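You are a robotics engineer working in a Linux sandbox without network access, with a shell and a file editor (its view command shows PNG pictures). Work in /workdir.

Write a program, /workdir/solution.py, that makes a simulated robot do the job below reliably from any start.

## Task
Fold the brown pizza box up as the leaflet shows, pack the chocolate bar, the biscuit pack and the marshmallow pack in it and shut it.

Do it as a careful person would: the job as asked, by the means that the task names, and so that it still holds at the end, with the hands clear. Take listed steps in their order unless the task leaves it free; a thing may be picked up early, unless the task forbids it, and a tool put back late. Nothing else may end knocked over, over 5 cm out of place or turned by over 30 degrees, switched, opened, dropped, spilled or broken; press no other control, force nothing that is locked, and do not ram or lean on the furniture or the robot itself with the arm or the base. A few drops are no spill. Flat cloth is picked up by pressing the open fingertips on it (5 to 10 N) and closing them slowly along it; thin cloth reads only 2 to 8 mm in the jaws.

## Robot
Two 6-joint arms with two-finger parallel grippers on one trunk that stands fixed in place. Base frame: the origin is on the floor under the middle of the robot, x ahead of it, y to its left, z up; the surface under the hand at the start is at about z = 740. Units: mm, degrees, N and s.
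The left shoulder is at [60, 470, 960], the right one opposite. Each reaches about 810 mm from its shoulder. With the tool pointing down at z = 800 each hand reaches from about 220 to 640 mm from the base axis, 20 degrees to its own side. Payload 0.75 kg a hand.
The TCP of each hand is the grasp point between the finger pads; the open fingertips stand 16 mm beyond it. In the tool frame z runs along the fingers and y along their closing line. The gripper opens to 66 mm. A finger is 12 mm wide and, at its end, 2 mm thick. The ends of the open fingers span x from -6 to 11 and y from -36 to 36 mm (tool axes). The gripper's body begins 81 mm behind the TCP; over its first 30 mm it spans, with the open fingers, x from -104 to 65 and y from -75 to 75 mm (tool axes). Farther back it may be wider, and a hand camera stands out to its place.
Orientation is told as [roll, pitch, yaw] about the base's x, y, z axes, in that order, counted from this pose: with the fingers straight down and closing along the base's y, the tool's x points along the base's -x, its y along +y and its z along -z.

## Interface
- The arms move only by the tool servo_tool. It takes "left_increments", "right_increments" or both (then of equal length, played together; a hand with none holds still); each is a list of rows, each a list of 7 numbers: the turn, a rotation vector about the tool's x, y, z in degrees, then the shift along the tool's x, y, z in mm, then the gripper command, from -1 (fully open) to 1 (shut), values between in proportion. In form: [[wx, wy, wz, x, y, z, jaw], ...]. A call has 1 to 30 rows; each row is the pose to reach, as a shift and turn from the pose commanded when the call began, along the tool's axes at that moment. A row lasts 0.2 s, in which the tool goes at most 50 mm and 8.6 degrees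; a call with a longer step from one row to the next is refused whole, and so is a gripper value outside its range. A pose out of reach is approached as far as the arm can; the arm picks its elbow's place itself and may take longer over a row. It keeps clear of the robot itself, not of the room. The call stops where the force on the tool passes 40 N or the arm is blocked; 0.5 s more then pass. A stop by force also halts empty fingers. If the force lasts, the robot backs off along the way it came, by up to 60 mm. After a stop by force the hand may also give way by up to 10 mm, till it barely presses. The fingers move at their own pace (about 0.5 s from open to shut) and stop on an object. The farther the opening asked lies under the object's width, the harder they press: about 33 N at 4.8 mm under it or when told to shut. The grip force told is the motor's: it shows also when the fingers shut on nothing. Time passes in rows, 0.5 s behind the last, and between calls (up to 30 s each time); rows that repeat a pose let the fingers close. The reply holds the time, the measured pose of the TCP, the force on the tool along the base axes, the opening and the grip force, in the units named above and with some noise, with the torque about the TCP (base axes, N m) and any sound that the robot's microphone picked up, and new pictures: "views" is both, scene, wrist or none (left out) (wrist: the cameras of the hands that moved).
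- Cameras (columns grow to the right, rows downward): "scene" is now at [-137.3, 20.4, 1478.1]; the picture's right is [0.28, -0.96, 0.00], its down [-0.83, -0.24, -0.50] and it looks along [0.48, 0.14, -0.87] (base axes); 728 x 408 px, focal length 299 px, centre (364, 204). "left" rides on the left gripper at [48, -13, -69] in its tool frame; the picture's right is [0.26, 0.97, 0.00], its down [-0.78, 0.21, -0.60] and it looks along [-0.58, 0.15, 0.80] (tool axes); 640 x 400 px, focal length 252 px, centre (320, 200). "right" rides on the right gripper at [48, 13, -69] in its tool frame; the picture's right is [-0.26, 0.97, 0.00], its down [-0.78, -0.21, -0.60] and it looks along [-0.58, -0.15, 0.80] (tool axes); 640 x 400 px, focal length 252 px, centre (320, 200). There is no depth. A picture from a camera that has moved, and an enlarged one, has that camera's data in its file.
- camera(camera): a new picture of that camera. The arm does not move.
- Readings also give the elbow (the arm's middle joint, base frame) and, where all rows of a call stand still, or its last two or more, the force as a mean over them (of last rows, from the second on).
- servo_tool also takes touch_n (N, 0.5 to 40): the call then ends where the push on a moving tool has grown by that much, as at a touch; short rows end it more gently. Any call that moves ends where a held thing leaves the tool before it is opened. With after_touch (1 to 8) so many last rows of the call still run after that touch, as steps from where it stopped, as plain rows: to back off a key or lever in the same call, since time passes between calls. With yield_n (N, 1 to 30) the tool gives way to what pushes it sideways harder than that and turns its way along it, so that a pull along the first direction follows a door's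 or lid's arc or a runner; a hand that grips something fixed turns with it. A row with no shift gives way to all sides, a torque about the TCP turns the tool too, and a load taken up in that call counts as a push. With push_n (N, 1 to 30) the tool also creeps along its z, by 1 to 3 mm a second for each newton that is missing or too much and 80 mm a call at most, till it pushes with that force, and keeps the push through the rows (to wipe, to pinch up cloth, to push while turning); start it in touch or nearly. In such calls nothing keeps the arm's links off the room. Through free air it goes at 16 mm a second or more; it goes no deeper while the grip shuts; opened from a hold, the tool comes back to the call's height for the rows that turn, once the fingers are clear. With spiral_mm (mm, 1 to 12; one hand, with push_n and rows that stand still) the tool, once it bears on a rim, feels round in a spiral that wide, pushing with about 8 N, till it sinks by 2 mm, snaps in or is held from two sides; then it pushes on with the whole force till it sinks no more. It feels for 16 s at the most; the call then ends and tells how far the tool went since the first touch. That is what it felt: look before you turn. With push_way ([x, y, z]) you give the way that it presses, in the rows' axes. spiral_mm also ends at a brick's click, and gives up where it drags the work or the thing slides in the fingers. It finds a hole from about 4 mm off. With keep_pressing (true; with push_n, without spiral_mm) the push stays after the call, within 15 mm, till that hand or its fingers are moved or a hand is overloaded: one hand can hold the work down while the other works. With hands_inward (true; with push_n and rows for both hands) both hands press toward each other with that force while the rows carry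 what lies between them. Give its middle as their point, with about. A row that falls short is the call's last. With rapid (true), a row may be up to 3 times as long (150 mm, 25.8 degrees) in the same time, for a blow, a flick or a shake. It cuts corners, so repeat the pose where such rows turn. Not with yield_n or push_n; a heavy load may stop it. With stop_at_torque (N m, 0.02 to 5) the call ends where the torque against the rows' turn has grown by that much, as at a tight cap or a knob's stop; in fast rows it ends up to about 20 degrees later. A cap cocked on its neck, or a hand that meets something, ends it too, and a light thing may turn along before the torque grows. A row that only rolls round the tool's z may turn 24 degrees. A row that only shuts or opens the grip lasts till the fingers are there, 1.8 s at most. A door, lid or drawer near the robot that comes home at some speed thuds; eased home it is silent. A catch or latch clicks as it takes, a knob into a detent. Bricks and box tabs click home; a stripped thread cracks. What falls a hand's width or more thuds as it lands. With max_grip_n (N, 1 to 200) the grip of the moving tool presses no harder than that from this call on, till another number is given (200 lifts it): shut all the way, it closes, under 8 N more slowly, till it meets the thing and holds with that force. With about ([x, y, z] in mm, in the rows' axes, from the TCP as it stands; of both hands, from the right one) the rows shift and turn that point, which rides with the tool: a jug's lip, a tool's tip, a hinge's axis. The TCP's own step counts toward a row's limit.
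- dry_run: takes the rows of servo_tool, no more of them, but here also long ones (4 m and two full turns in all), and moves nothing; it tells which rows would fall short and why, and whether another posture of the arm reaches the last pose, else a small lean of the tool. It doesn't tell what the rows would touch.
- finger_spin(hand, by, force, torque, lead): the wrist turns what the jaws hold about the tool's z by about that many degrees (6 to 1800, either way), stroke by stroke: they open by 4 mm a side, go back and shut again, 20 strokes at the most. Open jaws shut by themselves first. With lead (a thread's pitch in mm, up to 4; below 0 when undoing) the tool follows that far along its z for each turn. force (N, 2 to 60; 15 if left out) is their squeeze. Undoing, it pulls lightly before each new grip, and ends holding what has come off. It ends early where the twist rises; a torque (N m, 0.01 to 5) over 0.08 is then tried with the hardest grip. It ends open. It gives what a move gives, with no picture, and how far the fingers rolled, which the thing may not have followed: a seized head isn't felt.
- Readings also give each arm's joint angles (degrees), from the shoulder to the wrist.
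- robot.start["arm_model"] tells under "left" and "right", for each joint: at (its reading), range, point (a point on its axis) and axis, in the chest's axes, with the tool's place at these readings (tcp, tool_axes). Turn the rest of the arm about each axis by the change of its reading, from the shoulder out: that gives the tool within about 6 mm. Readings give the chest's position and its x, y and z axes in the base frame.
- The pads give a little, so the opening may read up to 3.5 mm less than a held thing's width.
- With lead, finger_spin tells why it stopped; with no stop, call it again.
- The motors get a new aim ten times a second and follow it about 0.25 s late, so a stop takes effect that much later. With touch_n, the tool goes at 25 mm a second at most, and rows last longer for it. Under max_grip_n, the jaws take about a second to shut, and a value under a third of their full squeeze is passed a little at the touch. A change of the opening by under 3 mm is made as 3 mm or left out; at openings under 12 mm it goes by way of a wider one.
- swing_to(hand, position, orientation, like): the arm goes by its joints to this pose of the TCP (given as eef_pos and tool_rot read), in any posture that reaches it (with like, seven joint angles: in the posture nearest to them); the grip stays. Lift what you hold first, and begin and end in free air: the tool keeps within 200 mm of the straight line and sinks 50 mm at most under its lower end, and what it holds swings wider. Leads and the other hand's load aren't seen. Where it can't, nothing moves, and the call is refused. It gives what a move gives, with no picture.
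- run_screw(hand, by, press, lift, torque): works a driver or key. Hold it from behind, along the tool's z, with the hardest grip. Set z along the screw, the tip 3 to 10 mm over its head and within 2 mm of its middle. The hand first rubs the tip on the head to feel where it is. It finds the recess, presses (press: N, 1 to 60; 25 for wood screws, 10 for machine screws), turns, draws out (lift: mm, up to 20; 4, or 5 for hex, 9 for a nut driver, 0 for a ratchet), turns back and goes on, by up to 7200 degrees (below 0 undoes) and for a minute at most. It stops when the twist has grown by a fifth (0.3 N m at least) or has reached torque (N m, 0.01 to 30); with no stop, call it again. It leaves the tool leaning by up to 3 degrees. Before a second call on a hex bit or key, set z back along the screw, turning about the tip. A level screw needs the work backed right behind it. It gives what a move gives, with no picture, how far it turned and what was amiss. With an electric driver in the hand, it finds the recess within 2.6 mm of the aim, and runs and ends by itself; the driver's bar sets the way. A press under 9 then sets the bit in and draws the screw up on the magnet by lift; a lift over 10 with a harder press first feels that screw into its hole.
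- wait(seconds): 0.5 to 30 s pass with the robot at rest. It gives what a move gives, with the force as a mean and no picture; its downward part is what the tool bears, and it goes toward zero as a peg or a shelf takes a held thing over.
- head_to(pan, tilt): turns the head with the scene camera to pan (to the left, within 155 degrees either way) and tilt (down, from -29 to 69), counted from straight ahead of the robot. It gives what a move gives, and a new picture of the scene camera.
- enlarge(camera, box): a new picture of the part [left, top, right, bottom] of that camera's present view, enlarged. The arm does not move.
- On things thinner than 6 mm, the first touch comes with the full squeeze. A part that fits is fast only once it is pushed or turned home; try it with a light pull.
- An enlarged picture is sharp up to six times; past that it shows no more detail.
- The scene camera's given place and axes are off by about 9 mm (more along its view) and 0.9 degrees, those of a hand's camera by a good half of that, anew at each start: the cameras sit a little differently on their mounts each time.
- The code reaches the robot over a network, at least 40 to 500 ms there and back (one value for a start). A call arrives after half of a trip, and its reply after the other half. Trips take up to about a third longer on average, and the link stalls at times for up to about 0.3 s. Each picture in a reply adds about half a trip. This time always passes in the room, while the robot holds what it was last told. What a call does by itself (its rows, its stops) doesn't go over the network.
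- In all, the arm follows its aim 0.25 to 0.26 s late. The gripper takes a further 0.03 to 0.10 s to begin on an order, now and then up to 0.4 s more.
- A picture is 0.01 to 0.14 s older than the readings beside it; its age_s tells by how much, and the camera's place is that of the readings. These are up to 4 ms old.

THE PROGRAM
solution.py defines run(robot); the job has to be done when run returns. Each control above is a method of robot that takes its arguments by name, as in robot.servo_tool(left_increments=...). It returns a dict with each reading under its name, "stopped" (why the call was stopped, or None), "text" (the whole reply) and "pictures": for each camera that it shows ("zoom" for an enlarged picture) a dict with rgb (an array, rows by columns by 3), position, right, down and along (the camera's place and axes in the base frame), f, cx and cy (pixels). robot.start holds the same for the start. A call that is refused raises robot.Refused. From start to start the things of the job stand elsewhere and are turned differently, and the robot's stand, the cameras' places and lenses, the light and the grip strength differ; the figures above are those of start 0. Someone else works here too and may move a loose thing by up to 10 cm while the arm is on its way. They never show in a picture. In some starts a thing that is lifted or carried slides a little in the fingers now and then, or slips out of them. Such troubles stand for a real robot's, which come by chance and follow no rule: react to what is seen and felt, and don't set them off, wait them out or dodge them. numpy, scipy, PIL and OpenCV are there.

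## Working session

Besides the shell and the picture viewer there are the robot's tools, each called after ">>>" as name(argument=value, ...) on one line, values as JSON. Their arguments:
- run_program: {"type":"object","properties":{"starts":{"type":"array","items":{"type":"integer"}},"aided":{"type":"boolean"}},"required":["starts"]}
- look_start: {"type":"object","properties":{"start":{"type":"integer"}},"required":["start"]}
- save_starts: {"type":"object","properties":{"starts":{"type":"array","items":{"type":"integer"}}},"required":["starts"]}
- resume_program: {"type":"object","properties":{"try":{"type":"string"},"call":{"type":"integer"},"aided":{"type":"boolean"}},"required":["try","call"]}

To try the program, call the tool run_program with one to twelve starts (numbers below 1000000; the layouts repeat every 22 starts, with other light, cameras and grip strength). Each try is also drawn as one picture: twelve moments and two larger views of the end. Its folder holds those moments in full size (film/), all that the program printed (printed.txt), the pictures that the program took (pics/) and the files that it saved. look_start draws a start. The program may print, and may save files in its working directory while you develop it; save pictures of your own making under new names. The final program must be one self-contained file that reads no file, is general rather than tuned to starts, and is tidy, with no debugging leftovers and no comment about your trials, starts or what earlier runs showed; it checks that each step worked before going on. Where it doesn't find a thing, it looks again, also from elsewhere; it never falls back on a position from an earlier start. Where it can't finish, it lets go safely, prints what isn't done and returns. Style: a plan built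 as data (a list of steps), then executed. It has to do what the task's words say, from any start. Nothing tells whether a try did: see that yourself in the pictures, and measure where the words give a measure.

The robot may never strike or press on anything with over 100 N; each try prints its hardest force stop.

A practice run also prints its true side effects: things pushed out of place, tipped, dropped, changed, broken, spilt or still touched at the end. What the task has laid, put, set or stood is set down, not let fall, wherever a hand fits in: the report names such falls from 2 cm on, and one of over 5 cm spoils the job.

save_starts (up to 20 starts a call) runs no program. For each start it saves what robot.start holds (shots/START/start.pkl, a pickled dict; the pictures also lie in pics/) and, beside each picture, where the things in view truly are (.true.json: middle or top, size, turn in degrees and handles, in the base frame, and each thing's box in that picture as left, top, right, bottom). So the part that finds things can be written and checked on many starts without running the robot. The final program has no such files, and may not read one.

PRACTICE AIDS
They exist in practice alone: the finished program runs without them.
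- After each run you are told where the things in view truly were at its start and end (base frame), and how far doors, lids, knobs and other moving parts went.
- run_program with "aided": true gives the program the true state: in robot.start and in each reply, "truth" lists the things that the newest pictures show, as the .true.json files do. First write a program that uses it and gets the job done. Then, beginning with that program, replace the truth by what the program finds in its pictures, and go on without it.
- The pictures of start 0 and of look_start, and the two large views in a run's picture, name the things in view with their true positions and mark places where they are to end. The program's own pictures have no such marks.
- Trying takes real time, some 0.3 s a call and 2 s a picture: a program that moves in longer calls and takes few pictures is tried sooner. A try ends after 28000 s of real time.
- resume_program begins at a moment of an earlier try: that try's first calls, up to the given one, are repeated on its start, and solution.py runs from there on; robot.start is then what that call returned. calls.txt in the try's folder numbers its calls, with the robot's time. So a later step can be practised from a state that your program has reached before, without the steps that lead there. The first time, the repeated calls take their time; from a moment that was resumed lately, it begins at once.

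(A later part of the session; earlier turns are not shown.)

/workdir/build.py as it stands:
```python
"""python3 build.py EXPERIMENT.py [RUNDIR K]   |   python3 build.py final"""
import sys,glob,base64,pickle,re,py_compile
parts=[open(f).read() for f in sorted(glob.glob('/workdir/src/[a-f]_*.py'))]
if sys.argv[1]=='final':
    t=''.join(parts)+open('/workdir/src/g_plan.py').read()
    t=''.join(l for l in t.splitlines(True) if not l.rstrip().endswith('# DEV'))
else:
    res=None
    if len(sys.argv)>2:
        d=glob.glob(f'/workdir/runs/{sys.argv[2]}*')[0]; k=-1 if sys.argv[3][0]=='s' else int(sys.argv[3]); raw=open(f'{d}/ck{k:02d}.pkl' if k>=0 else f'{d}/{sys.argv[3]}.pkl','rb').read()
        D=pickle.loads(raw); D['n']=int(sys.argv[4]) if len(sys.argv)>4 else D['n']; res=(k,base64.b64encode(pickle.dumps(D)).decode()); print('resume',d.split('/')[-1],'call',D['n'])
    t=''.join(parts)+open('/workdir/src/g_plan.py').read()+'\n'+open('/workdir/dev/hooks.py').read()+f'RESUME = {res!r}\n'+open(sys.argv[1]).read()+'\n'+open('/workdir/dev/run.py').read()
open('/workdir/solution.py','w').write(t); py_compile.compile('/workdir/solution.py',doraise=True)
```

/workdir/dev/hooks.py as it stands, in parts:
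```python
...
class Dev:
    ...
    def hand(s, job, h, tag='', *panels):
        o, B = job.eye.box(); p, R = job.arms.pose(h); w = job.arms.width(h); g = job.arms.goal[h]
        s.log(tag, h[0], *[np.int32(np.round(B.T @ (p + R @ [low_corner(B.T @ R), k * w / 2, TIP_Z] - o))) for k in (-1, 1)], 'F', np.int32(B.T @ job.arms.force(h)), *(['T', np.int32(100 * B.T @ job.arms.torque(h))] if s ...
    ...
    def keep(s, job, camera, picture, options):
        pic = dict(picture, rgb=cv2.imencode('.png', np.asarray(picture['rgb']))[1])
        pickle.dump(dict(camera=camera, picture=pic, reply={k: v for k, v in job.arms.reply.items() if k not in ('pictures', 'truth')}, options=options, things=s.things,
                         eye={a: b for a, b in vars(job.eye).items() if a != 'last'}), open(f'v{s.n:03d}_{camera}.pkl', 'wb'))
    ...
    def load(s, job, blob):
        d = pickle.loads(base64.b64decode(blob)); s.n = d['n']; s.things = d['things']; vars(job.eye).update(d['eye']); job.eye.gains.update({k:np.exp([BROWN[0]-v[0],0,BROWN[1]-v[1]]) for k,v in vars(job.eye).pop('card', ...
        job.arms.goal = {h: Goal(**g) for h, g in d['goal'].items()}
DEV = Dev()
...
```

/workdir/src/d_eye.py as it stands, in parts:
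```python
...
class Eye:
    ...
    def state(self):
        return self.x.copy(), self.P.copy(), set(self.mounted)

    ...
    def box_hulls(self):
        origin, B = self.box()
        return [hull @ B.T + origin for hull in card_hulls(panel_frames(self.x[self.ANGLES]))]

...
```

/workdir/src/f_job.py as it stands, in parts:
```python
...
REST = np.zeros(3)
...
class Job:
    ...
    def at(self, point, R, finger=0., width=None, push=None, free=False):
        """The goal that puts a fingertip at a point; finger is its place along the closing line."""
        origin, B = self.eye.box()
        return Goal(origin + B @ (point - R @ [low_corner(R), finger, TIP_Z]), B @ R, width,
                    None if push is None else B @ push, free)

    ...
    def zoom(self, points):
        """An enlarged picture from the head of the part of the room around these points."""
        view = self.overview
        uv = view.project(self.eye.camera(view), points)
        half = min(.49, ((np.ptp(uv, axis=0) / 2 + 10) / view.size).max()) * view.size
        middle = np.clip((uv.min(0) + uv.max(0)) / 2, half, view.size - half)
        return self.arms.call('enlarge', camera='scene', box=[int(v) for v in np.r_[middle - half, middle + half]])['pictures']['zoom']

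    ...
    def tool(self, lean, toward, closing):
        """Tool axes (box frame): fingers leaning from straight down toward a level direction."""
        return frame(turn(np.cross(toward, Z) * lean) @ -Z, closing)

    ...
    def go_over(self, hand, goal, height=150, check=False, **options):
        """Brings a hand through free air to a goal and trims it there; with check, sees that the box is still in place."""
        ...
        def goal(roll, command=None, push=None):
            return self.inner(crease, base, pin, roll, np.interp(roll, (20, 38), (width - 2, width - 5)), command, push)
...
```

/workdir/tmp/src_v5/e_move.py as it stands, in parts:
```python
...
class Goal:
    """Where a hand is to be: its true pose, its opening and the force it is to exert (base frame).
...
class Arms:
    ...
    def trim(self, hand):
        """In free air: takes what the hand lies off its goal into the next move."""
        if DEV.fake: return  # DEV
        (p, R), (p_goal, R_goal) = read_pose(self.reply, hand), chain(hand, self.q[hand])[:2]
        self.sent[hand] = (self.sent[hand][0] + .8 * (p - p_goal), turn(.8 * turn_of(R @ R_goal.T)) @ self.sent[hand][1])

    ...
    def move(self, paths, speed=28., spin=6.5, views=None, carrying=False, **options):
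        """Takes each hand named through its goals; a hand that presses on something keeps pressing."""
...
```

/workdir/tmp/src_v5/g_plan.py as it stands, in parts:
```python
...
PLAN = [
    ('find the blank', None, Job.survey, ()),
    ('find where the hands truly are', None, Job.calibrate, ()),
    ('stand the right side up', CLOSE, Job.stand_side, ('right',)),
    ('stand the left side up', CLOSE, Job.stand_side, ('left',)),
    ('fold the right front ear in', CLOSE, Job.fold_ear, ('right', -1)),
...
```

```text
truly, at the start (base frame, mm): brown pizza box middle [466.0, -68.0, 741.0], turned -179.0 degrees; chocolate bar middle [562.0, 355.0, 748.0], turned 2.0 degrees; brown pizza box inside top [466.0, -70.0, 743.0], turned -179.0 degrees; biscuit pack middle [369.0, 295.0, 751.0], turned -180.0 degrees; marshmallow pack middle [568.0, 227.0, 751.0], turned -14.0 degrees; brown pizza box right side middle [349.0, -70.0, 741.0], turned to 0.0 degrees (shut 90.0, open 0.0); brown pizza box right front ear middle [347.0, 52.0, 741.0], turned to -0.0 degrees (shut 90.0, open 0.0); brown pizza box front wall middle [464.0, 54.0, 741.0], turned to -0.0 degrees (shut 90.0, open 0.0); brown pizza box right back ear middle [352.0, -192.0, 741.0], turned to 0.0 degrees (shut 90.0, open 0.0); brown pizza box wall top middle [464.0, 83.0, 741.0], turned to -0.0 degrees (shut 90.0, open 0.0); brown pizza box back wall middle [469.0, -190.0, 741.0], turned to -0.0 degrees (shut 90.0, open 0.0); brown pizza box inner wall middle [463.0, 112.0, 741.0], turned to 0.0 degrees (shut 90.0, open 0.0); brown pizza box left side middle [584.0, -66.0, 741.0], turned to 0.0 degrees (shut 90.0, open 0.0); brown pizza box left front ear middle [581.0, 57.0, 741.0], turned to -0.0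 degrees (shut 90.0, open 0.0); brown pizza box right lid wing middle [364.0, -313.0, 741.0], turned to 0.0 degrees (shut 90.0, open 0.0); brown pizza box left back ear middle [586.0, -188.0, 741.0], turned to 0.0 degrees (shut 90.0, open 0.0)
truly, at the end (base frame, mm): brown pizza box middle [445.0, 5.0, 741.0], turned 177.0 degrees; brown pizza box wall top middle [450.0, 99.0, 793.0], turned to 80.1 degrees (shut 90.0, open 0.0); brown pizza box front wall middle [451.0, 102.0, 767.0], turned to 89.5 degrees (shut 90.0, open 0.0); brown pizza box inner wall middle [450.0, 95.0, 769.0], turned to 99.0 degrees (shut 90.0, open 0.0); brown pizza box lid flap middle [450.0, 90.0, 772.0], turned to 87.3 degrees (shut 90.0, open 0.0); brown pizza box right side middle [354.0, 10.0, 767.0], turned to 90.1 degrees (shut 90.0, open 0.0); brown pizza box back wall middle [440.0, -92.0, 767.0], turned to 87.5 degrees (shut 90.0, open 0.0); brown pizza box right lid wing middle [362.0, 6.0, 773.0], turned to 99.8 degrees (shut 90.0, open 0.0)
truly, parts that move: brown pizza box right side turns from 90 (shut) to 0 (open) degrees: 0 at the start, 0 to 161.5 on the way, 90.1 at the end; brown pizza box right front ear turns from 90 (shut) to 0 (open) degrees: -0 at the start, -75.3 to 150.6 on the way, 89.6 at the end; brown pizza box front wall turns from 90 (shut) to 0 (open) degrees: -0 at the start, -0.1 to 90.6 on the way, 89.5 at the end; brown pizza box right back ear turns from 90 (shut) to 0 (open) degrees: 0 at the start, -75.7 to 151.5 on the way, 89.5 at the end; brown pizza box wall top turns from 90 (shut) to 0 (open) degrees: -0 at the start, -1.6 to 85.9 on the way, 80.1 at the end; brown pizza box back wall turns from 90 (shut) to 0 (open) degrees: -0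 at the start, -2.3 to 90.9 on the way, 87.5 at the end; brown pizza box inner wall turns from 90 (shut) to 0 (open) degrees: 0 at the start, -0.1 to 122 on the way, 99 at the end; brown pizza box left side turns from 90 (shut) to 0 (open) degrees: 0 at the start, 0 to 161.3 on the way, 89.2 at the end
shut the lid and tuck its flap in: the lid has not come over

start 37: the program ran to its end; ended at 1423 s after 537 calls; force stops 0; side effects: none; picture: runs/084_start37/film.png
truly, at the start (base frame, mm): brown pizza box middle [450.0, -85.0, 741.0], turned -165.0 degrees; chocolate bar middle [369.0, 263.0, 748.0], turned 92.0 degrees; brown pizza box inside top [451.0, -86.0, 743.0], turned -165.0 degrees; biscuit pack middle [543.0, 278.0, 751.0], turned -107.0 degrees; marshmallow pack middle [685.0, 266.0, 751.0], turned 78.0 degrees; brown pizza box right front ear middle [306.0, 4.0, 741.0], turned to -0.0 degrees (shut 90.0, open 0.0); brown pizza box front wall middle [419.0, 34.0, 741.0], turned to -0.0 degrees (shut 90.0, open 0.0); brown pizza box right side middle [337.0, -114.0, 741.0], turned to -0.0 degrees (shut 90.0, open 0.0); brown pizza box wall top middle [412.0, 61.0, 741.0], turned to -0.0 degrees (shut 90.0, open 0.0); brown pizza box inner wall middle [405.0, 89.0, 741.0], turned to 0.0 degrees (shut 90.0, open 0.0); brown pizza box left front ear middle [532.0, 63.0, 741.0], turned to -0.0 degrees (shut 90.0, open 0.0); brown pizza box right back ear middle [368.0, -232.0, 741.0], turned to 0.0 degrees (shut 90.0, open 0.0); brown pizza box left side middle [564.0, -55.0, 741.0], turned to 0.0 degrees (shut 90.0, open 0.0); brown pizza box back wall middle [481.0, -203.0, 741.0], turned to -0.0 degrees (shut 90.0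, open 0.0); brown pizza box left back ear middle [594.0, -173.0, 741.0], turned to 0.0 degrees (shut 90.0, open 0.0); brown pizza box right lid wing middle [408.0, -347.0, 741.0], turned to 0.0 degrees (shut 90.0, open 0.0)
truly, at the end (base frame, mm): brown pizza box middle [427.0, -41.0, 741.0], turned 179.0 degrees; brown pizza box wall top middle [429.0, 52.0, 793.0], turned to 85.0 degrees (shut 90.0, open 0.0); brown pizza box back wall middle [425.0, -139.0, 767.0], turned to 87.5 degrees (shut 90.0, open 0.0); brown pizza box front wall middle [429.0, 55.0, 767.0], turned to 89.5 degrees (shut 90.0, open 0.0); brown pizza box inner wall middle [429.0, 48.0, 768.0], turned to 94.2 degrees (shut 90.0, open 0.0); brown pizza box lid flap middle [429.0, 44.0, 772.0], turned to 87.4 degrees (shut 90.0, open 0.0)
truly, parts that move: brown pizza box right front ear turns from 90 (shut) to 0 (open) degrees: -0 at the start, -73.8 to 146.5 on the way, 89.6 at the end; brown pizza box front wall turns from 90 (shut) to 0 (open) degrees: -0 at the start, -0.1 to 90.6 on the way, 89.5 at the end; brown pizza box right side turns from 90 (shut) to 0 (open) degrees: -0 at the start, -0 to 161 on the way, 89.7 at the end; brown pizza box wall top turns from 90 (shut) to 0 (open) degrees: -0 at the start, -0 to 86.2 on the way, 85 at the end; brown pizza box inner wall turns from 90 (shut) to 0 (open) degrees: 0 at the start, -0.1 to 122.4 on the way, 94.2 at the end; brown pizza box left front ear turns from 90 (shut) to 0 (open) degrees: -0 at the start, -76.7 to 153.4 on the way, 89.6 at the end; brown pizza box right back ear turns from 90 (shut) to 0 (open) degrees: 0 at the start, -74.2 to 150.3 on the way, 89.4 at the end; brown pizza box left side turns from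 90 (shut) to 0 (open) degrees: 0 at the start, 0 to 161.9 on the way, 91.2 at the end

start 41: the program ran to its end; ended at 1236 s after 567 calls; force stops 0; side effects: none; picture: runs/084_start41/film.png
truly, at the start (base frame, mm): brown pizza box middle [412.0, -27.0, 741.0], turned 146.0 degrees; chocolate bar middle [323.0, 265.0, 748.0], turned 82.0 degrees; brown pizza box inside top [411.0, -28.0, 743.0], turned 146.0 degrees; biscuit pack middle [432.0, 344.0, 751.0], turned -48.0 degrees; marshmallow pack middle [599.0, 239.0, 751.0], turned 146.0 degrees; brown pizza box back wall middle [344.0, -128.0, 741.0], turned to -0.0 degrees (shut 90.0, open 0.0); brown pizza box right back ear middle [247.0, -63.0, 741.0], turned to 0.0 degrees (shut 90.0, open 0.0); brown pizza box right side middle [315.0, 38.0, 741.0], turned to -0.0 degrees (shut 90.0, open 0.0); brown pizza box left back ear middle [441.0, -193.0, 741.0], turned to 0.0 degrees (shut 90.0, open 0.0); brown pizza box lid middle [279.0, -226.0, 741.0], turned to -0.0 degrees (shut 90.0, open 0.0); brown pizza box left side middle [509.0, -92.0, 741.0], turned to 0.0 degrees (shut 90.0, open 0.0); brown pizza box right lid wing middle [188.0, -169.0, 741.0], turned to 0.0 degrees (shut 90.0, open 0.0); brown pizza box front wall middle [480.0, 75.0, 741.0], turned to -0.0 degrees (shut 90.0, open 0.0); brown pizza box right front ear middle [383.0, 140.0, 741.0], turned to -0.0 degrees (shut 90.0, open 0.0); brown pizza box left lid wing middle [366.0, -288.0, 741.0], turned to 0.0 degrees (shut 90.0, open 0.0); brown pizza box wall top middle [496.0, 99.0, 741.0], turned to -0.0 degrees (shut 90.0, open 0.0)
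truly, at the end (base frame, mm): brown pizza box middle [425.0, -41.0, 741.0], turned 179.0 degrees; brown pizza box wall top middle [427.0, 52.0, 793.0], turned to 86.2 degrees (shut 90.0, open 0.0); brown pizza box back wall middle [424.0, -139.0, 767.0], turned to 87.6 degrees (shut 90.0, open 0.0); brown pizza box front wall middle [427.0, 56.0, 767.0], turned to 89.4 degrees (shut 90.0, open 0.0); brown pizza box inner wall middle [427.0, 48.0, 768.0], turned to 93.0 degrees (shut 90.0, open 0.0); brown pizza box lid flap middle [427.0, 44.0, 770.0], turned to 86.9 degrees (shut 90.0, open 0.0)
truly, parts that move: brown pizza box back wall turns from 90 (shut) to 0 (open) degrees: -0 at the start, -2.2 to 90.5 on the way, 87.6 at the end; brown pizza box right back ear turns from 90 (shut) to 0 (open) degrees: 0 at the start, -68.6 to 150.7 on the way, 89.5 at the end; brown pizza box right side turns from 90 (shut) to 0 (open) degrees: -0 at the start, -0 to 159.3 on the way, 89 at the end; brown pizza box left back ear turns from 90 (shut) to 0 (open) degrees: 0 at the start, -67.5 to 153.8 on the way, 89.4 at the end; brown pizza box lid turns from 90 (shut) to 0 (open) degrees: -0 at the start, -3.4 to 92.8 on the way, 92.8 at the end; brown pizza box left side turns from 90 (shut) to 0 (open) degrees: 0 at the start, 0 to 159.7 on the way, 89.7 at the end; brown pizza box right lid wing turns from 90 (shut) to 0 (open) degrees: 0 at the start, 0 to 161.6 on the way, 95.3 at the end; brown pizza box front wall turns from 90 (shut) to 0 (open) degrees: -0 at the start, -0.1 to 90.6 on the way, 89.4 at the end

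start 35: the program ran to its end; ended at 908 s after 385 calls; force stops 3, the hardest at 40 N; side effects: none; picture: runs/084_start35/film.png
truly, at the start (base frame, mm): brown pizza box middle [470.0, -28.0, 741.0], turned -162.0 degrees; chocolate bar middle [381.0, 236.0, 748.0], turned -177.0 degrees; brown pizza box inside top [471.0, -30.0, 743.0], turned -162.0 degrees; biscuit pack middle [485.0, 260.0, 751.0], turned -92.0 degrees; marshmallow pack middle [606.0, 256.0, 751.0], turned -36.0 degrees; brown pizza box right side middle [359.0, -64.0, 741.0], turned to 0.0 degrees (shut 90.0, open 0.0); brown pizza box right front ear middle [321.0, 53.0, 741.0], turned to -0.0 degrees (shut 90.0, open 0.0); brown pizza box right back ear middle [396.0, -180.0, 741.0], turned to 0.0 degrees (shut 90.0, open 0.0); brown pizza box front wall middle [433.0, 88.0, 741.0], turned to -0.0 degrees (shut 90.0, open 0.0); brown pizza box wall top middle [424.0, 116.0, 741.0], turned to 0.0 degrees (shut 90.0, open 0.0); brown pizza box back wall middle [508.0, -144.0, 741.0], turned to -0.0 degrees (shut 90.0, open 0.0); brown pizza box inner wall middle [415.0, 143.0, 741.0], turned to 0.0 degrees (shut 90.0, open 0.0); brown pizza box left side middle [582.0, 8.0, 741.0], turned to 0.0 degrees (shut 90.0, open 0.0); brown pizza box left front ear middle [544.0, 125.0, 741.0], turned to -0.0 degrees (shut 90.0, open 0.0); brown pizza box right lid wing middle [443.0, -292.0, 741.0], turned to 0.0 degrees (shut 90.0, open 0.0); brown pizza box left back ear middle [619.0, -108.0, 741.0], turned to 0.0 degrees (shut 90.0, open 0.0)
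truly, at the end (base frame, mm): brown pizza box middle [442.0, -54.0, 742.0], turned 173.0 degrees; chocolate bar middle [381.0, 236.0, 748.0], turned -177.0 degrees; brown pizza box inside top [442.0, -56.0, 743.0], turned 173.0 degrees; biscuit pack middle [485.0, 260.0, 751.0], turned -92.0 degrees; marshmallow pack middle [606.0, 256.0, 751.0], turned -36.0 degrees; brown pizza box lid flap middle [399.0, -403.0, 742.0], turned to 0.1 degrees (shut 90.0, open 0.0); brown pizza box right lid wing middle [306.0, -282.0, 742.0], turned to 0.1 degrees (shut 90.0, open 0.0); brown pizza box lid middle [413.0, -292.0, 741.0], turned to -0.0 degrees (shut 90.0, open 0.0); brown pizza box left lid wing middle [519.0, -308.0, 742.0], turned to 0.1 degrees (shut 90.0, open 0.0); brown pizza box right back ear middle [368.0, -141.0, 767.0], turned to 85.4 degrees (shut 90.0, open 0.0); brown pizza box back wall middle [427.0, -175.0, 741.0], turned to -0.0 degrees (shut 90.0, open 0.0); brown pizza box wall top middle [459.0, 81.0, 778.0], turned to 33.8 degrees (shut 90.0, open 0.0); brown pizza box inner wall middle [456.0, 61.0, 795.0], turned to 72.2 degrees (shut 90.0, open 0.0); brown pizza box left back ear middle [493.0, -157.0, 767.0], turned to 85.2 degrees (shut 90.0, open 0.0); brown pizza box right front ear middle [392.0, 47.0, 767.0], turned to 87.4 degrees (shut 90.0, open 0.0); brown pizza box front wall middle [456.0, 61.0, 758.0], turned to 40.8 degrees (shut 90.0, open 0.0)
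truly, parts that move: brown pizza box right side turns from 90 (shut) to 0 (open) degrees: 0 at the start, 0 to 160.2 on the way, 90.8 at the end; brown pizza box right front ear turns from 90 (shut) to 0 (open) degrees: -0 at the start, -70.9 to 148.4 on the way, 87.4 at the end; brown pizza box right back ear turns from 90 (shut) to 0 (open) degrees: 0 at the start, -71.3 to 153.5 on the way, 85.4 at the end; brown pizza box front wall turns from 90 (shut) to 0 (open) degrees: -0 at the start, -0.1 to 90.6 on the way, 40.8 at the end; brown pizza box wall top turns from 90 (shut) to 0 (open) degrees: 0 at the start, -1.8 to 59.8 on the way, 33.8 at the end; brown pizza box back wall turns from 90 (shut) to 0 (open) degrees: -0 at the start, -2.3 to 0.5 on the way, -0 at the end; brown pizza box inner wall turns from 90 (shut) to 0 (open) degrees: 0 at the start, 0 to 121.6 on the way, 72.2 at the end; brown pizza box left side turns from 90 (shut) to 0 (open) degrees: 0 at the start, 0 to 159.8 on the way, 90.9 at the end
raise the front wall: a move ended early: stopped in row 9 (right hand): the force on the tool passed its limit at 40 N (the readings are from after the stop); the commanded pose is now the measured one
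roll the inner wall over and lock its tabs: the tabs have not locked
roll the inner wall over and lock its tabs: a move ended early: stopped in row 15 (left hand): the force on the tool passed its limit at 40 N (the readings are from after the stop); the commanded pose is now the measured one
roll the inner wall over and lock its tabs: a move ended early: stopped in row 21 (left hand): the force on the tool passed its limit at 40 N (the readings are from after the stop); the commanded pose is now the measured one

start 60: the program ran to its end; ended at 1238 s after 543 calls; force stops 0; side effects: none; picture: runs/084_start60/film.png
truly, at the start (base frame, mm): brown pizza box middle [392.0, -30.0, 741.0], turned -174.0 degrees; chocolate bar middle [338.0, 309.0, 748.0], turned -86.0 degrees; brown pizza box inside top [392.0, -32.0, 743.0], turned -174.0 degrees; biscuit pack middle [448.0, 266.0, 751.0], turned -82.0 degrees; marshmallow pack middle [586.0, 280.0, 751.0], turned 36.0 degrees; brown pizza box right side middle [275.0, -42.0, 741.0], turned to 0.0 degrees (shut 90.0, open 0.0); brown pizza box inner wall middle [374.0, 148.0, 741.0], turned to 0.0 degrees (shut 90.0, open 0.0); brown pizza box right front ear middle [263.0, 80.0, 741.0], turned to -0.0 degrees (shut 90.0, open 0.0); brown pizza box right back ear middle [287.0, -163.0, 741.0], turned to 0.0 degrees (shut 90.0, open 0.0); brown pizza box front wall middle [379.0, 91.0, 741.0], turned to -0.0 degrees (shut 90.0, open 0.0); brown pizza box wall top middle [376.0, 120.0, 741.0], turned to 0.0 degrees (shut 90.0, open 0.0); brown pizza box back wall middle [404.0, -152.0, 741.0], turned to -0.0 degrees (shut 90.0, open 0.0); brown pizza box left side middle [508.0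, -19.0, 741.0], turned to 0.0 degrees (shut 90.0, open 0.0); brown pizza box left front ear middle [496.0, 103.0, 741.0], turned to -0.0 degrees (shut 90.0, open 0.0); brown pizza box left back ear middle [520.0, -140.0, 741.0], turned to 0.0 degrees (shut 90.0, open 0.0); brown pizza box right lid wing middle [309.0, -283.0, 741.0], turned to 0.0 degrees (shut 90.0, open 0.0)
truly, at the end (base frame, mm): brown pizza box middle [429.0, -33.0, 741.0], turned -180.0 degrees; brown pizza box right back ear middle [367.0, -127.0, 767.0], turned to 89.5 degrees (shut 90.0, open 0.0); brown pizza box wall top middle [429.0, 61.0, 793.0], turned to 83.8 degrees (shut 90.0, open 0.0); brown pizza box back wall middle [430.0, -130.0, 767.0], turned to 87.5 degrees (shut 90.0, open 0.0); brown pizza box front wall middle [429.0, 64.0, 767.0], turned to 89.5 degrees (shut 90.0, open 0.0); brown pizza box inner wall middle [429.0, 57.0, 768.0], turned to 95.4 degrees (shut 90.0, open 0.0); brown pizza box lid flap middle [429.0, 53.0, 773.0], turned to 87.6 degrees (shut 90.0, open 0.0)
truly, parts that move: brown pizza box right side turns from 90 (shut) to 0 (open) degrees: 0 at the start, 0 to 161.2 on the way, 88.8 at the end; brown pizza box inner wall turns from 90 (shut) to 0 (open) degrees: 0 at the start, -0.2 to 121.9 on the way, 95.4 at the end; brown pizza box right front ear turns from 90 (shut) to 0 (open) degrees: -0 at the start, -74.3 to 148.9 on the way, 89.6 at the end; brown pizza box right back ear turns from 90 (shut) to 0 (open) degrees: 0 at the start, -74.7 to 151.1 on the way, 89.5 at the end; brown pizza box front wall turns from 90 (shut) to 0 (open) degrees: -0 at the start, -0.1 to 90.6 on the way, 89.5 at the end; brown pizza box wall top turns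 from 90 (shut) to 0 (open) degrees: 0 at the start, -0.9 to 85 on the way, 83.8 at the end; brown pizza box back wall turns from 90 (shut) to 0 (open) degrees: -0 at the start, -2.2 to 90.5 on the way, 87.5 at the end; brown pizza box left side turns from 90 (shut) to 0 (open) degrees: 0 at the start, 0 to 161.5 on the way, 89.9 at the end

start 62: the program ran to its end; ended at 1407 s after 599 calls; force stops 0; side effects: none; picture: runs/084_start62/film.png
truly, at the start (base frame, mm): brown pizza box middle [403.0, -93.0, 741.0], turned 165.0 degrees; chocolate bar middle [339.0, 286.0, 748.0], turned -125.0 degrees; brown pizza box inside top [403.0, -95.0, 743.0], turned 165.0 degrees; biscuit pack middle [578.0, 252.0, 751.0], turned 89.0 degrees; marshmallow pack middle [480.0, 368.0, 751.0], turned 14.0 degrees; brown pizza box right side middle [290.0, -62.0, 741.0], turned to 0.0 degrees (shut 90.0, open 0.0); brown pizza box inner wall middle [451.0, 80.0, 741.0], turned to 0.0 degrees (shut 90.0, open 0.0); brown pizza box right back ear middle [258.0, -180.0, 741.0], turned to 0.0 degrees (shut 90.0, open 0.0); brown pizza box right front ear middle [323.0, 56.0, 741.0], turned to -0.0 degrees (shut 90.0, open 0.0); brown pizza box wall top middle [443.0, 52.0, 741.0], turned to -0.0 degrees (shut 90.0, open 0.0); brown pizza box front wall middle [436.0, 24.0, 741.0], turned to -0.0 degrees (shut 90.0, open 0.0); brown pizza box back wall middle [371.0, -211.0, 741.0], turned to -0.0 degrees (shut 90.0, open 0.0); brown pizza box right lid wing middle [236.0, -299.0, 741.0], turned to 0.0 degrees (shut 90.0, open 0.0); brown pizza box left side middle [516.0, -124.0, 741.0], turned to 0.0 degrees (shut 90.0, open 0.0); brown pizza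 box left front ear middle [549.0, -6.0, 741.0], turned to -0.0 degrees (shut 90.0, open 0.0); brown pizza box lid middle [340.0, -324.0, 741.0], turned to -0.0 degrees (shut 90.0, open 0.0)
truly, at the end (base frame, mm): brown pizza box middle [428.0, -43.0, 741.0], turned 178.0 degrees; brown pizza box right back ear middle [362.0, -134.0, 767.0], turned to 89.5 degrees (shut 90.0, open 0.0); brown pizza box wall top middle [432.0, 50.0, 793.0], turned to 83.9 degrees (shut 90.0, open 0.0); brown pizza box back wall middle [425.0, -141.0, 767.0], turned to 87.5 degrees (shut 90.0, open 0.0); brown pizza box front wall middle [432.0, 54.0, 767.0], turned to 89.5 degrees (shut 90.0, open 0.0); brown pizza box inner wall middle [431.0, 46.0, 768.0], turned to 95.2 degrees (shut 90.0, open 0.0); brown pizza box lid flap middle [431.0, 42.0, 772.0], turned to 87.5 degrees (shut 90.0, open 0.0)
truly, parts that move: brown pizza box right side turns from 90 (shut) to 0 (open) degrees: 0 at the start, 0 to 160.3 on the way, 89 at the end; brown pizza box inner wall turns from 90 (shut) to 0 (open) degrees: 0 at the start, 0 to 121.7 on the way, 95.2 at the end; brown pizza box right back ear turns from 90 (shut) to 0 (open) degrees: 0 at the start, -71.9 to 151.9 on the way, 89.5 at the end; brown pizza box right front ear turns from 90 (shut) to 0 (open) degrees: -0 at the start, -71.5 to 149.9 on the way, 89.6 at the end; brown pizza box wall top turns from 90 (shut) to 0 (open) degrees: -0 at the start, -0 to 85 on the way, 83.9 at the end; brown pizza box front wall turns from 90 (shut) to 0 (open) degrees: -0 at the start, -0.1 to 90.6 on the way, 89.5 at the end; brown pizza box back wall turns from 90 (shut) to 0 (open) degrees: -0 at the start, -2.3 to 90.5 on the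 way, 87.5 at the end; brown pizza box right lid wing turns from 90 (shut) to 0 (open) degrees: 0 at the start, 0 to 163.1 on the way, 96.6 at the end
fold the right wing: the right wing has slipped from the fingers
```

```bash
cd /workdir; cp -r src tmp/src_v6; ./L 084_start35 225 385 150 | grep -vE "^[0-9]+ (exc|stage|seat|rolled)" | head -60
```

```text
228 half l [-108 -82 32] [-52 -82 32] F [6 -6 2] w 55.6 g 0.5 lfe 119.3 ls 86.3
230 full l [-96 -60 32] [-69 -60 32] F [7 -5 1] w 26.9 g 0.2 lfe 152.6 ls 86.2
234 left l [-108 -124 99] [-63 -124 99] F [-1 1 -2] w 45.0 g 0.0 lfe 85.3 ls 91.3
236 gauge left side 92.3 0.12 93.0 91.3
236 gauge left front ear 88.7 0.16 86.7 85.3
236 ck5 box [417.4 -49.8 180.2] 0.98 [420.0, -49.0, 742.0] 180.0 0 rfe 86~2/83 rbe -40~0/-38 ls 92~3/91 lfe 89~3/85 lbe -35~0/-35
236 == 6 fold the right back ear in t 523.4
236 gauge right back ear -41.0 0.13 -39.6 -38.3
239 steady l [92 -41 27] [94 -41 27] F [0 0 5] w 1.8 g 33.5 rs 86.1
239 style [0. -6.4 -7.7] 0 [np.float64(0.6), 0.5, 0.5, 0.5, np.float64(0.5)]
244 half r [109 84 33] [53 84 33] F [3 3 2] w 55.6 g 0.2 rbe 117.8 rs 86.1
246 full r [94 62 31] [69 62 31] F [2 3 2] w 24.3 g 0.0 rbe 153.4 rs 86.4
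250 left r [106 125 104] [62 125 105] F [0 -1 -2] w 44.5 g 0.0 rbe 85.5 rs 91.7
252 gauge right side 88.7 0.14 91.0 91.7
252 gauge right back ear 84.8 0.15 87.0 85.5
252 ck6 box [417.5 -46.7 180.9] 0.99 [420.0, -46.0, 742.0] 181.0 0 rs 89~3/92 rfe 86~2/83 rbe 85~3/86 ls 93~0/91 lfe 88~3/85 lbe -35~0/-35
252 == 7 fold the left back ear in t 567.3
252 gauge left back ear -35.7 0.14 -35.3 -35.2
254 hand off left [-0.9 -0.1 2.5] 0.9
255 steady l [-96 -39 29] [-94 -39 29] F [-7 6 6] w 1.8 g 33.0 ls 86.1
255 style [0. -3.4 -9.4] -20 [0.5, 0.5, 0.5, 0.5, 0.5]
257 hand off right [0.4 -2.1 0.3] 0.9
260 half r [-108 87 31] [-53 87 31] F [7 4 1] w 55.6 g 0.1 lbe 116.7 ls 86.3
262 full r [-97 63 31] [-70 63 31] F [6 4 1] w 26.8 g 0.5 lbe 153.3 ls 86.2
266 left r [-109 130 98] [-66 129 99] F [0 0 -2] w 42.8 g 0.0 lbe 85.5 ls 91.0
268 gauge left side 92.0 0.12 92.6 91.0
268 gauge left back ear 83.8 0.15 85.6 85.5
268 ck7 box [417.7 -47.8 181. ] 0.99 [420.0, -47.0, 742.0] 181.0 0 rfe 86~2/82 rbe 84~2/85 lfe 88~2/84 lbe 84~3/86
268 == 8 raise the front wall t 608.8
273 hold [0. -6.2 -7.9] r [31 127 1] [-35 127 1] F [-4 -1 19] w 65.8 g 0.1
288 pried box [418.1 -48.1 180.9] 0.96 [420.0, -47.0, 742.0] 181.0 0 inner 16~1/16 rfe 86~2/83 rbe 84~2/85 ls 93~0/91 lfe 87~2/84 lbe 85~1/86
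289 STOP stopped in row 9 (right hand): the force on the tool passed its limit at 40 N (the readings are from after the stop); th
289 TROUBLE perform raise_front take pinch move Stopped: a move ended early: stopped in row 9 (right hand): the force on the tool passed its limit at 
289 box [418.1 -48.1 180.9] 0.96 [421.0, -47.0, 742.0] 181.0 0 inner 16~1/23 rfe 86~2/83 rbe 84~2/85 ls 93~0/91 lfe 87~2/84 lbe 85~1/85
298 hold [0. -6.2 -7.9] r [33 128 1] [-32 128 2] F [-4 -5 19] w 65.8 g 0.0
311 STOP stopped in row 10 (left hand): the held thing left the tool; the commanded pose is now the measured one
337 pried box [420.5 -49.8 180. ] 0.93 [422.0, -49.0, 742.0] 180.0 0 rim 0~0/1 inner 28~1/26 rfe 86~2/83 rbe 84~2/85 ls 93~0/91 lfe 87~1/84 lbe 85~1/8
338 pinched l [-1 -152 41] [-1 -154 41] F [3 -4 2] w 2.0 g 33.1 inner 73.6
339 up l [-1 -82 94] [-1 -84 94] F [5 -12 0] w 2.0 g 32.8 front 90.0 rim -1.8 inner 18.3 rfe 89.6 rs 87.9
340 left l [0 -50 133] [0 -98 133] F [4 -6 0] w 47.8 g 0.1 front 48.3 rim 0.4 inner 37.3 rfe 85.2 rs 87.9
340 ck8 box [420.5 -49.8 180. ] 0.93 [423.0, -49.0, 742.0] 180.0 0 front 50~8/48 inner 32~8/37 rfe 86~2/85 rbe 84~2/85 ls 93~0/89 lfe 87~1/86 lbe 85~1
340 == 9 roll the inner wall over and lock its tabs t 771.9
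342 over l [-51 -64 37] [-51 -98 13] F [0 0 3] w 41.1 g 0.7 front 84.7 rim 10.8 inner 121.3 rfe 89.3 rs 87.9 lfe 89.3 ls 89.5
343 shut l [-50 -86 19] [-50 -94 19] F [4 -3 -1] w 8.1 g 27.6 front 90.6 rim 57.7 inner 121.6 rfe 90.0 rs 87.9 lfe 90.0 ls 90.2
351 top r [70 -87 46] [70 -87 46] F [-2 -6 25] w 0.0 g 25.4 front 90.3 rim 51.9 inner 120.9
353 top r [71 -86 46] [71 -86 46] F [-4 -6 27] w 0.0 g 25.2 front 90.3 rim 52.3 inner 120.7
355 top r [72 -86 46] [72 -86 46] F [-1 -7 32] w 0.0 g 25.9 front 90.3 rim 52.3 inner 120.6
356 top r [72 -86 46] [72 -86 46] F [-3 -7 32] w 0.0 g 25.4 front 90.3 rim 53.4 inner 120.0
360 TROUBLE perform roll_inner lock_tabs check_front Failed: the tabs have not locked
360 box [424. -45.7 178.8] 0.86 [426.0, -45.0, 742.0] 179.0 0 front 51~1/52 rim 20~10/33 inner 70~10/72 rfe 90~1/86 rbe 84~2/85 lbe 85~1/85
367 hold [0. -6.2 -7.9] r [34 126 1] [-32 126 1] F [-4 -4 19] w 65.9 g 0.2
369 STOP stopped in row 15 (left hand): the force on the tool passed its limit at 40 N (the readings are from after the stop); th
369 TROUBLE perform roll_inner move Stopped: a move ended early: stopped in row 15 (left hand): the force on the tool passed its limit at 40 N (the re
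369 box [424.1 -46.2 178.9] 0.97 [432.0, -48.0, 741.0] 177.0 0 front 53~1/51 rim 40~4/40 inner 67~4/82 rbe 84~2/85 lbe 85~1/85
380 hold [0. -6.2 -7.9] r [34 127 1] [-32 127 1] F [-1 -3 19] w 66.0 g 0.2
382 STOP stopped in row 21 (left hand): the force on the tool passed its limit at 40 N (the readings are from after the stop); th
382 TROUBLE perform roll_inner move Stopped: a move ended early: stopped in row 21 (left hand): the force on the tool passed its limit at 40 N (the re
382 box [430.3 -49.5 176.6] 0.76 [442.0, -54.0, 741.0] 173.0 0 front 52~1/38 rim 40~4/45 inner 67~4/81 rbe 84~2/85 lbe 85~1/85
385 GAVE UP
385 END t 908.2
```

```bash
cd /workdir && ./S 084_start46 "gauge.*wing|ck1[1-6]|swung|over r|style|wing r|up r|left r|bent|held|excess" 250 | tail -36 | sed 's/rim.*inner [0-9~/]*//'; ./S 084_start73 "gauge.*wing|ck1[36]|swung|over r" 250| sed 's/rim.*inner [0-9~/]*//'
```

```text
330 up r [0 49 261] [0 47 261] F [2 4 -8] w 1.8 g 32.4 back 90.5 lid 0.0 flap -8.1
335 bent 102 r [-1 325 34] [-1 324 33] F [4 1 7] w 1.8 g 32.8 flap 100.2
337 bent 72 r [0 341 32] [0 339 32] F [0 0 4] w 1.8 g 33.3 flap 70.2
380 bent 130 r [-68 274 26] [-66 274 25] F [0 0 3] w 1.8 g 32.7 lw 125.0
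382 bent 164 r [-57 274 9] [-48 274 3] F [-2 -1 12] w 10.3 g 11.4 lw 164.7
383 excess -2.7 r [-57 274 9] [-48 274 3] F [-2 -1 12] w 10.3 g 11.4 lw 164.7
385 held r [-57 275 9] [-48 274 3] F [-2 -1 10] w 10.3 g 10.9 lw 164.7
387 bent 125 r [-68 273 28] [-66 273 26] F [1 0 0] w 2.5 g 8.1 lw 124.4
389 bent 102 r [-79 272 33] [-78 272 32] F [1 1 0] w 1.8 g 32.9 lw 102.0
392 gauge left wing 99.6 0.14 100.4 98.4
392 ck11 box [418.4 -45.3 176.5] 0.93 [413.0, -45.0, 742.0] 177.0 0 rim 90~1/87 back 2~1/2 lid -1~1/-2 flap 55~1/53 rbe 85~2/86 lbe 86~1/86 lw 100~3/98
436 bent 130 r [68 270 27] [69 270 28] F [5 2 9] w 1.8 g 32.9 rw 126.2
438 bent 164 r [53 270 4] [61 270 10] F [1 0 19] w 10.3 g 11.0 rw 163.6
439 excess -1.7 r [53 270 4] [61 270 10] F [1 0 19] w 10.3 g 11.0 rw 163.6
441 held r [53 270 4] [61 270 10] F [3 0 15] w 10.3 g 11.6 rw 163.6
443 bent 125 r [68 271 24] [70 271 25] F [-1 0 -1] w 2.5 g 8.1 rw 124.4
445 bent 102 r [81 271 30] [82 271 30] F [-4 -2 -1] w 1.8 g 32.8 rw 102.1
448 gauge right wing 96.2 0.15 97.1 97.8
448 ck12 box [421.7 -41.8 180.8] 0.83 [416.0, -41.0, 742.0] 181.0 0 rim 90~1/87 back 1~1/2 lid 0~1/-1 flap 55~0/53 rbe 85~2/86 rw 96~3/98 lbe 86~1/86 lw 101~1/82
448 gauge left wing 81.2 0.12 100.8 81.6
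456 wing r [86 244 29] [83 244 29] F [0 -2 1] w 2.3 g 13.7 rw 97.3 back 1.8 lid -1.5
459 up r [84 73 143] [82 73 143] F [6 9 -6] w 2.3 g 14.2 rw 99.5 back 82.8 lid 1.0
460 left r [91 176 151] [61 179 147] F [0 0 -2] w 30.4 g 0.0 rw 97.7 back 25.4 lid 1.0
463 ck13 box [419.9 -41.4 180.7] 0.89 [414.0, -41.0, 742.0] 181.0 0 rim 90~1/87 back 23~1/25 lid -1~1/-3 flap 55~0/53 rbe 85~2/86 rw 97~1/98 lbe 86~1/86 lw 82~1/82
476 ck14 box [423.3 -40.4 179.6] 0.92 [417.0, -39.0, 741.0] 180.0 0 rim 90~1/87 back 23~1/24 lid -1~1/-3 flap 55~0/53 rbe 85~2/86 rw 97~1/98 lbe 86~1/86 lw 82~1/82
488 ck15 box [427.3 -41.4 179.1] 0.91 [421.0, -40.0, 741.0] 179.0 0 rim 90~1/87 back 23~1/24 lid -2~1/-2 flap 55~0/53 rbe 85~2/86 rw 97~1/98 lbe 87~1/86 lw 82~0/82
500 ck16 box [426.7 -41.2 179.2] 0.92 [421.0, -40.0, 741.0] 179.0 0 rim 90~1/87 back 23~1/24 lid -1~1/-2 flap 55~0/53 rbe 85~2/86 rw 97~1/98 lbe 87~0/86 lw 82~0/82
504 style (50, 1) [22.1 -0.9 130. ]
507 over r [-52 1 142] [14 -2 140] F [10 18 24] w 66.0 g 0.3 back 90.9 lid 40.8 flap 53.0 rw 97.6 lw 77.1
511 swung box [444.3 -15.3 179.3] 0.8 [438.0, -14.0, 741.0] 179.0 0  lid 40~1/41 flap 53~2/53 rbe 86~1/102 rw 97~1/98 ls 92~0/88 lbe 87~0/102 lw 82~0/76
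519 style (62, 1) [39.8 23.1 130. ]
522 over r [-52 -1 144] [14 -3 143] F [11 18 22] w 66.0 g 1.0 back 90.7 lid 41.1 flap 53.0 rw 97.6 lw 77.9
526 swung box [460.7 10.2 179.3] 0.8 [454.0, 11.0, 741.0] 179.0 0  lid 41~1/41 flap 55~2/53 rbe 86~1/97 rw 97~1/98 ls 92~0/88 lbe 87~0/98 lw 82~0/77
534 style (62, 1) [40.8 20.5 130. ]
537 over r [-53 0 144] [13 -3 142] F [11 19 20] w 66.0 g 0.0 back 90.7 lid 41.1 flap 52.9 rw 97.5 lw 78.1
541 swung box [477.5 34. 181. ] 0.84 [471.0, 35.0, 741.0] 181.0 0  lid 44~1/41 flap 70~2/53 rbe 86~1/97 rw 97~1/98 ls 92~0/88 lbe 86~0/97 lw 82~0/78
# 084_start73
387 gauge left wing 101.2 0.16 101.7 100.3
446 gauge right wing 99.7 0.15 97.1 101.4
446 gauge left wing 81.8 0.14 102.2 81.9
460 ck13 box [420.4 -43. 179.6] 0.93 [424.0, -41.0, 742.0] 180.0 0  back 26~1/28 lid -2~1/-3 flap 55~0/53 rbe 87~2/85 rw 101~1/100 lbe 85~0/85 lw 82~1/82
497 ck16 box [427.4 -43. 178.4] 0.94 [431.0, -41.0, 741.0] 179.0 0  back 25~1/27 lid -1~1/-2 flap 55~0/53 rbe 87~2/85 rw 101~1/100 lbe 85~0/85 lw 82~0/82
504 over r [-55 1 144] [11 -2 141] F [12 22 27] w 66.0 g 0.3 back 90.8 lid 40.9 flap 52.6 rw 99.8 lw 79.1
508 swung box [448. -17.9 179.7] 0.82 [451.0, -16.0, 741.0] 180.0 0  lid 40~1/41 flap 54~2/53 rbe 87~1/101 rw 101~1/100 ls 92~0/88 lbe 86~0/101 lw 82~0/77
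519 over r [-35 -9 112] [31 -9 112] F [5 5 1] w 66.0 g 0.1 back 90.5 lid 59.9 flap 52.6 rw 99.8 lw 86.7
521 swung box [442.2 2.6 176.7] 0.86 [446.0, 5.0, 741.0] 177.0 0  lid 60~1/60 flap 54~1/53 rbe 87~1/87 rw 101~1/100 ls 92~0/89 lbe 86~0/90 lw 82~0/87
```

```bash
cd /workdir && for r in 074 080 084; do for d in runs/${r}_*; do echo -n "${d##*/} "; grep -E " shut l | top r " $d/log.txt | sed 's/  */ /g; s/\[ /[/g' | awk '/shut/{printf "L%s %s %s %s | ", $4,$5,$6,$8} /top/{printf "%s %s %s F%s r%s; ", $4,$5,$6,$13,$(NF-2)}' | cut -c1-170; echo; done; done | grep -v "^$"
cat > dev/trace.py <<'E'
import sys,glob,pickle
for d in sorted(glob.glob(f'/workdir/runs/{sys.argv[1]}*')):
    out=[];last=None
    for f in sorted(glob.glob(d+'/s[0-9]*.pkl')+glob.glob(d+'/v[0-9]*.pkl'),key=lambda f:f.split('/')[-1][1:]):
        n=int(f.split('/')[-1][1:4])
        if n<330: continue
        t=pickle.load(open(f,'rb'))['things'].get(sys.argv[2]); a=t and round(t['now'])
        if a is not None and (last is None or abs(a-last)>2): out.append(f'{n}:{a}'); last=a
    k=max(i for i,o in enumerate(out) if int(o.split(':')[1])>145) if out and max(int(o.split(':')[1]) for o in out)>145 else 0
    print(d.split('_')[-1],' '.join(out[k:]))
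E
python3 dev/trace.py 084 "left wing"; ./L 084_start46 393 437 100 | grep -E "hold|drag|base|seat|pinch|bent"
```

```text
074_start23 L[-54 -89 20] -97 | [64 -90 56] F24] r69.5; [64 -89 54] F28] r86.7; 
074_start25 L[-54 -86 19] -94 | [66 -91 56] F24] r68.7; [66 -90 55] F27] r84.2; 
074_start26 L[-53 -87 19] -95 | [65 -89 55] F23] r69.1; [65 -88 53] F28] r86.3; 
074_start27 L[-53 -86 19] -95 | [65 -90 57] F22] r70.0; [65 -89 57] F29] r69.7; [64 -88 56] F27] r85.8; 
074_start28 L[-52 -87 19] -95 | [64 -91 56] F22] r69.3; [64 -90 55] F26] r85.2; 
074_start31 L[-53 -87 19] -95 | [63 -90 56] F24] r68.8; [64 -89 54] F27] r86.1; 
074_start32 L[-56 -90 22] -98 | [65 -90 54] F23] r68.9; [65 -89 53] F25] r85.5; 
074_start33 L[-54 -86 16] -95 | [65 -92 57] F22] r69.3; [65 -91 55] F27] r84.6; 
074_start36 L[-54 -87 19] -95 | [65 -91 54] F25] r69.9; [65 -90 52] F25] r86.0; 
074_start42 L[-52 -88 18] -96 | [64 -91 58] F21] r70.5; [64 -90 56] F27] r86.1; 
080_start38 L[-54 -87 23] -95 | [65 -90 55] F23] r68.8; [65 -90 53] F26] r86.0; 
080_start40 L[-55 -88 20] -96 | [65 -89 55] F23] r69.9; [65 -88 53] F28] r87.4; 
080_start43 L[-53 -86 19] -94 | [65 -90 57] F24] r69.3; [65 -89 56] F25] r86.2; 
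080_start45 L[-54 -87 23] -95 | [67 -89 54] F24] r68.7; [67 -88 52] F24] r85.3; 
080_start49 L[-54 -87 21] -95 | [64 -91 59] F23] r69.5; [64 -89 57] F27] r86.2; 
080_start50 L[-57 -86 20] -96 | 
080_start56 
080_start57 L[-52 -86 19] -94 | [65 -91 57] F24] r69.4; [65 -90 55] F26] r85.1; 
080_start61 L[-55 -88 19] -96 | [66 -89 53] F22] r70.3; [66 -88 52] F26] r83.3; 
080_start64 L[-53 -86 19] -94 | [64 -91 57] F22] r68.8; [64 -90 55] F25] r86.3; 
084_start35 L[-50 -86 19] -94 | [70 -87 46] F25] r51.9; [71 -86 46] F27] r52.3; [72 -86 46] F32] r52.3; [72 -86 46] F32] r53.4; 
084_start37 L[-53 -87 19] -95 | [66 -91 58] F24] r69.8; [66 -90 56] F27] r86.2; 
084_start41 L[-54 -85 22] -94 | [67 -90 56] F22] r68.6; [67 -88 54] F27] r87.0; 
084_start45 L[-57 -84 23] -96 | [65 -88 55] F23] r68.8; [65 -87 53] F26] r86.0; 
084_start46 L[-54 -86 19] -94 | [66 -91 58] F24] r70.1; [66 -90 56] F26] r87.6; 
084_start50 L[-55 -86 20] -95 | [65 -89 55] F25] r68.8; [65 -88 53] F24] r85.6; 
084_start56 L[-51 -86 17] -95 | [67 -92 56] F25] r69.5; [67 -91 55] F27] r85.9; 
084_start60 L[-53 -86 18] -94 | [67 -90 55] F24] r68.8; [67 -89 53] F25] r85.0; 
084_start62 L[-54 -88 17] -96 | [66 -90 55] F26] r69.5; [66 -88 54] F24] r85.0; 
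084_start64 L[-54 -86 19] -94 | [65 -91 56] F23] r68.7; [66 -89 54] F26] r87.6; 
084_start66 L[-54 -87 19] -95 | [66 -92 58] F26] r69.8; [66 -92 56] F26] r85.7; 
084_start73 L[-54 -86 18] -94 | [67 -92 57] F24] r70.3; [67 -91 56] F26] r85.9; 
start35 332:0
start37 352:157 357:123 359:100 362:94 373:91
start41 394:168 399:124 401:101 415:95
start45 373:166 378:125 380:102 383:99 393:90
start46 382:165 387:124 389:102 392:98 401:95 403:88 405:84 507:77 515:80 524:77 530:80
start50 379:170 384:126 386:104 389:101 401:95
start56 399:169 404:126 406:102 420:93
start60 366:168 371:126 373:102 385:96 387:90
start62 370:167 375:125 377:103 380:100 391:94
start64 587:167 592:126 594:103 597:99 607:93
start66 414:167 419:126 421:102 424:99 435:92
start73 377:168 382:126 384:102 396:99 398:88 400:85 404:82 504:79 519:87
396 hold [0. 5. -8.7] l [-33 4 2] [33 4 2] F [-3 2 9] w 65.8 g 0.2
401 hold [0. -3.7 -9.3] r [8 215 1] [-57 215 1] F [-5 -4 9] w 65.8 g 0.1
403 dragged [-2.2 -0.6 3.3] [2 -1 10] [-11 -3 14] [-1. -3.6 1.1] [5.8 2.3 2.4]
405 dragged [-3.4 -1. 2.2] [1 1 9] [-10 -3 13] [-3.8 -5.2 1.1] [7.3 2.1 2.4]
407 dragged [-3.7 -1.2 1.6] [4 -1 9] [-11 -4 17] [-6.7 -6.9 1.4] [8.9 1.7 2.3]
409 dragged [-3.6 -1.2 1.5] [7 -4 11] [-13 -3 20] [-10.2 -8.5 1.5] [10. 1.5 2.4]
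411 dragged box [421.5 -42.8 180.8] 0.84 [416.0, -42.0, 742.0] 181.0 0 rim 90~1/87 flap 55~1/53 rbe 
416 hold [0. 5. -8.7] l [-34 24 2] [32 25 2] F [-4 6 21] w 66.0 g 0.0
416 base [0. 0. -1.] [-0. 1. 0.]
423 seat -1.8 -32 r [79 272 2] [144 272 0] F [0 1 21] w 66.0 g 0.1 rw 0.1
432 pinched r [87 271 33] [89 271 33] F [4 1 4] w 1.8 g 33.1 rw 88.5
436 bent 130 r [68 270 27] [69 270 28] F [5 2 9] w 1.8 g 32.9 rw 126.2
```

```bash
cd /workdir && sed -n '338,362p' runs/084_start35/calls.txt | cut -c1-110; ls runs/084_start35/film runs/084_start35/pics | grep -E "film|^3[45]|^[0-9]{1,2}[._]" | tr '\n' ' '
```

```text
338 761.3 s servo_tool
339 768.1 s servo_tool
340 771.9 s servo_tool
341 776.0 s servo_tool
342 783.0 s servo_tool
343 787.2 s servo_tool
344 794.4 s servo_tool
345 797.0 s servo_tool
346 799.2 s servo_tool
347 801.8 s servo_tool
348 803.3 s servo_tool
349 804.7 s servo_tool
350 806.2 s servo_tool
351 809.4 s servo_tool
352 810.8 s servo_tool
353 814.2 s servo_tool
354 815.6 s servo_tool
355 818.8 s servo_tool
356 822.3 s servo_tool
357 825.7 s servo_tool
358 828.3 s servo_tool
359 834.1 s servo_tool
360 834.3 s enlarge
361 836.7 s servo_tool
362 836.9 s enlarge
runs/084_start35/film: 00_0s.png 01_35s.png 02_68s.png 03_114s.png 04_145s.png 05_216s.png 06_278s.png 07_389s.png 08_486s.png 09_678s.png 10_794s.png 11_908s.png 343_left.json 343_left.png 343_right.json 343_right.png 344_zoom.json 344_zoom.png 357_left.json 357_left.png 357_right.json 357_right.png 359_left.json 359_left.png 359_right.json 359_right.png 
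```

```bash
cd /workdir && cat > dev/x85.py <<'E'
def probe(job):
    self=job; arms, top, R = self.arms, np.array([65, -91.5, 56.]), self.tool(38, -X, X)
    near, beside = self.at(top - 20 * R[:, 2], R), self.at(top - 35 * R[:, 2] + [0, 90, 15], R, width=0)
    self.go_over('right', beside, height=100)
    arms.move({'right': [near, Goal()]}, speed=16, views='wrist'); DEV.hand(self,'right','near'); DEV.keep(self,'right',arms.reply['pictures']['right'],{})
    arms.trim('right'); goal=self.at(top,R)
    arms.move({'right': [Goal(goal.p + 2 * Z, goal.R, goal.width, REST), Goal()]}, speed=6, views='wrist'); DEV.hand(self,'right','on','rim'); DEV.state(self)
    for f in (7,14,20,25):
        arms.move({'right': [Goal(goal.p, push=-f*Z), Goal(), Goal()]}, speed=6, views='wrist'); DEV.hand(self,'right',f'{f}','rim','inner'); DEV.hand(self,'left'); DEV.state(self)
    self.zoom(np.vstack(self.eye.box_hulls())[:24])
PLAN[:] = [('probe', None, probe, ())]
E
python3 build.py dev/x85.py 084_start35 s343
```

```text
resume 084_start35 call 343
```

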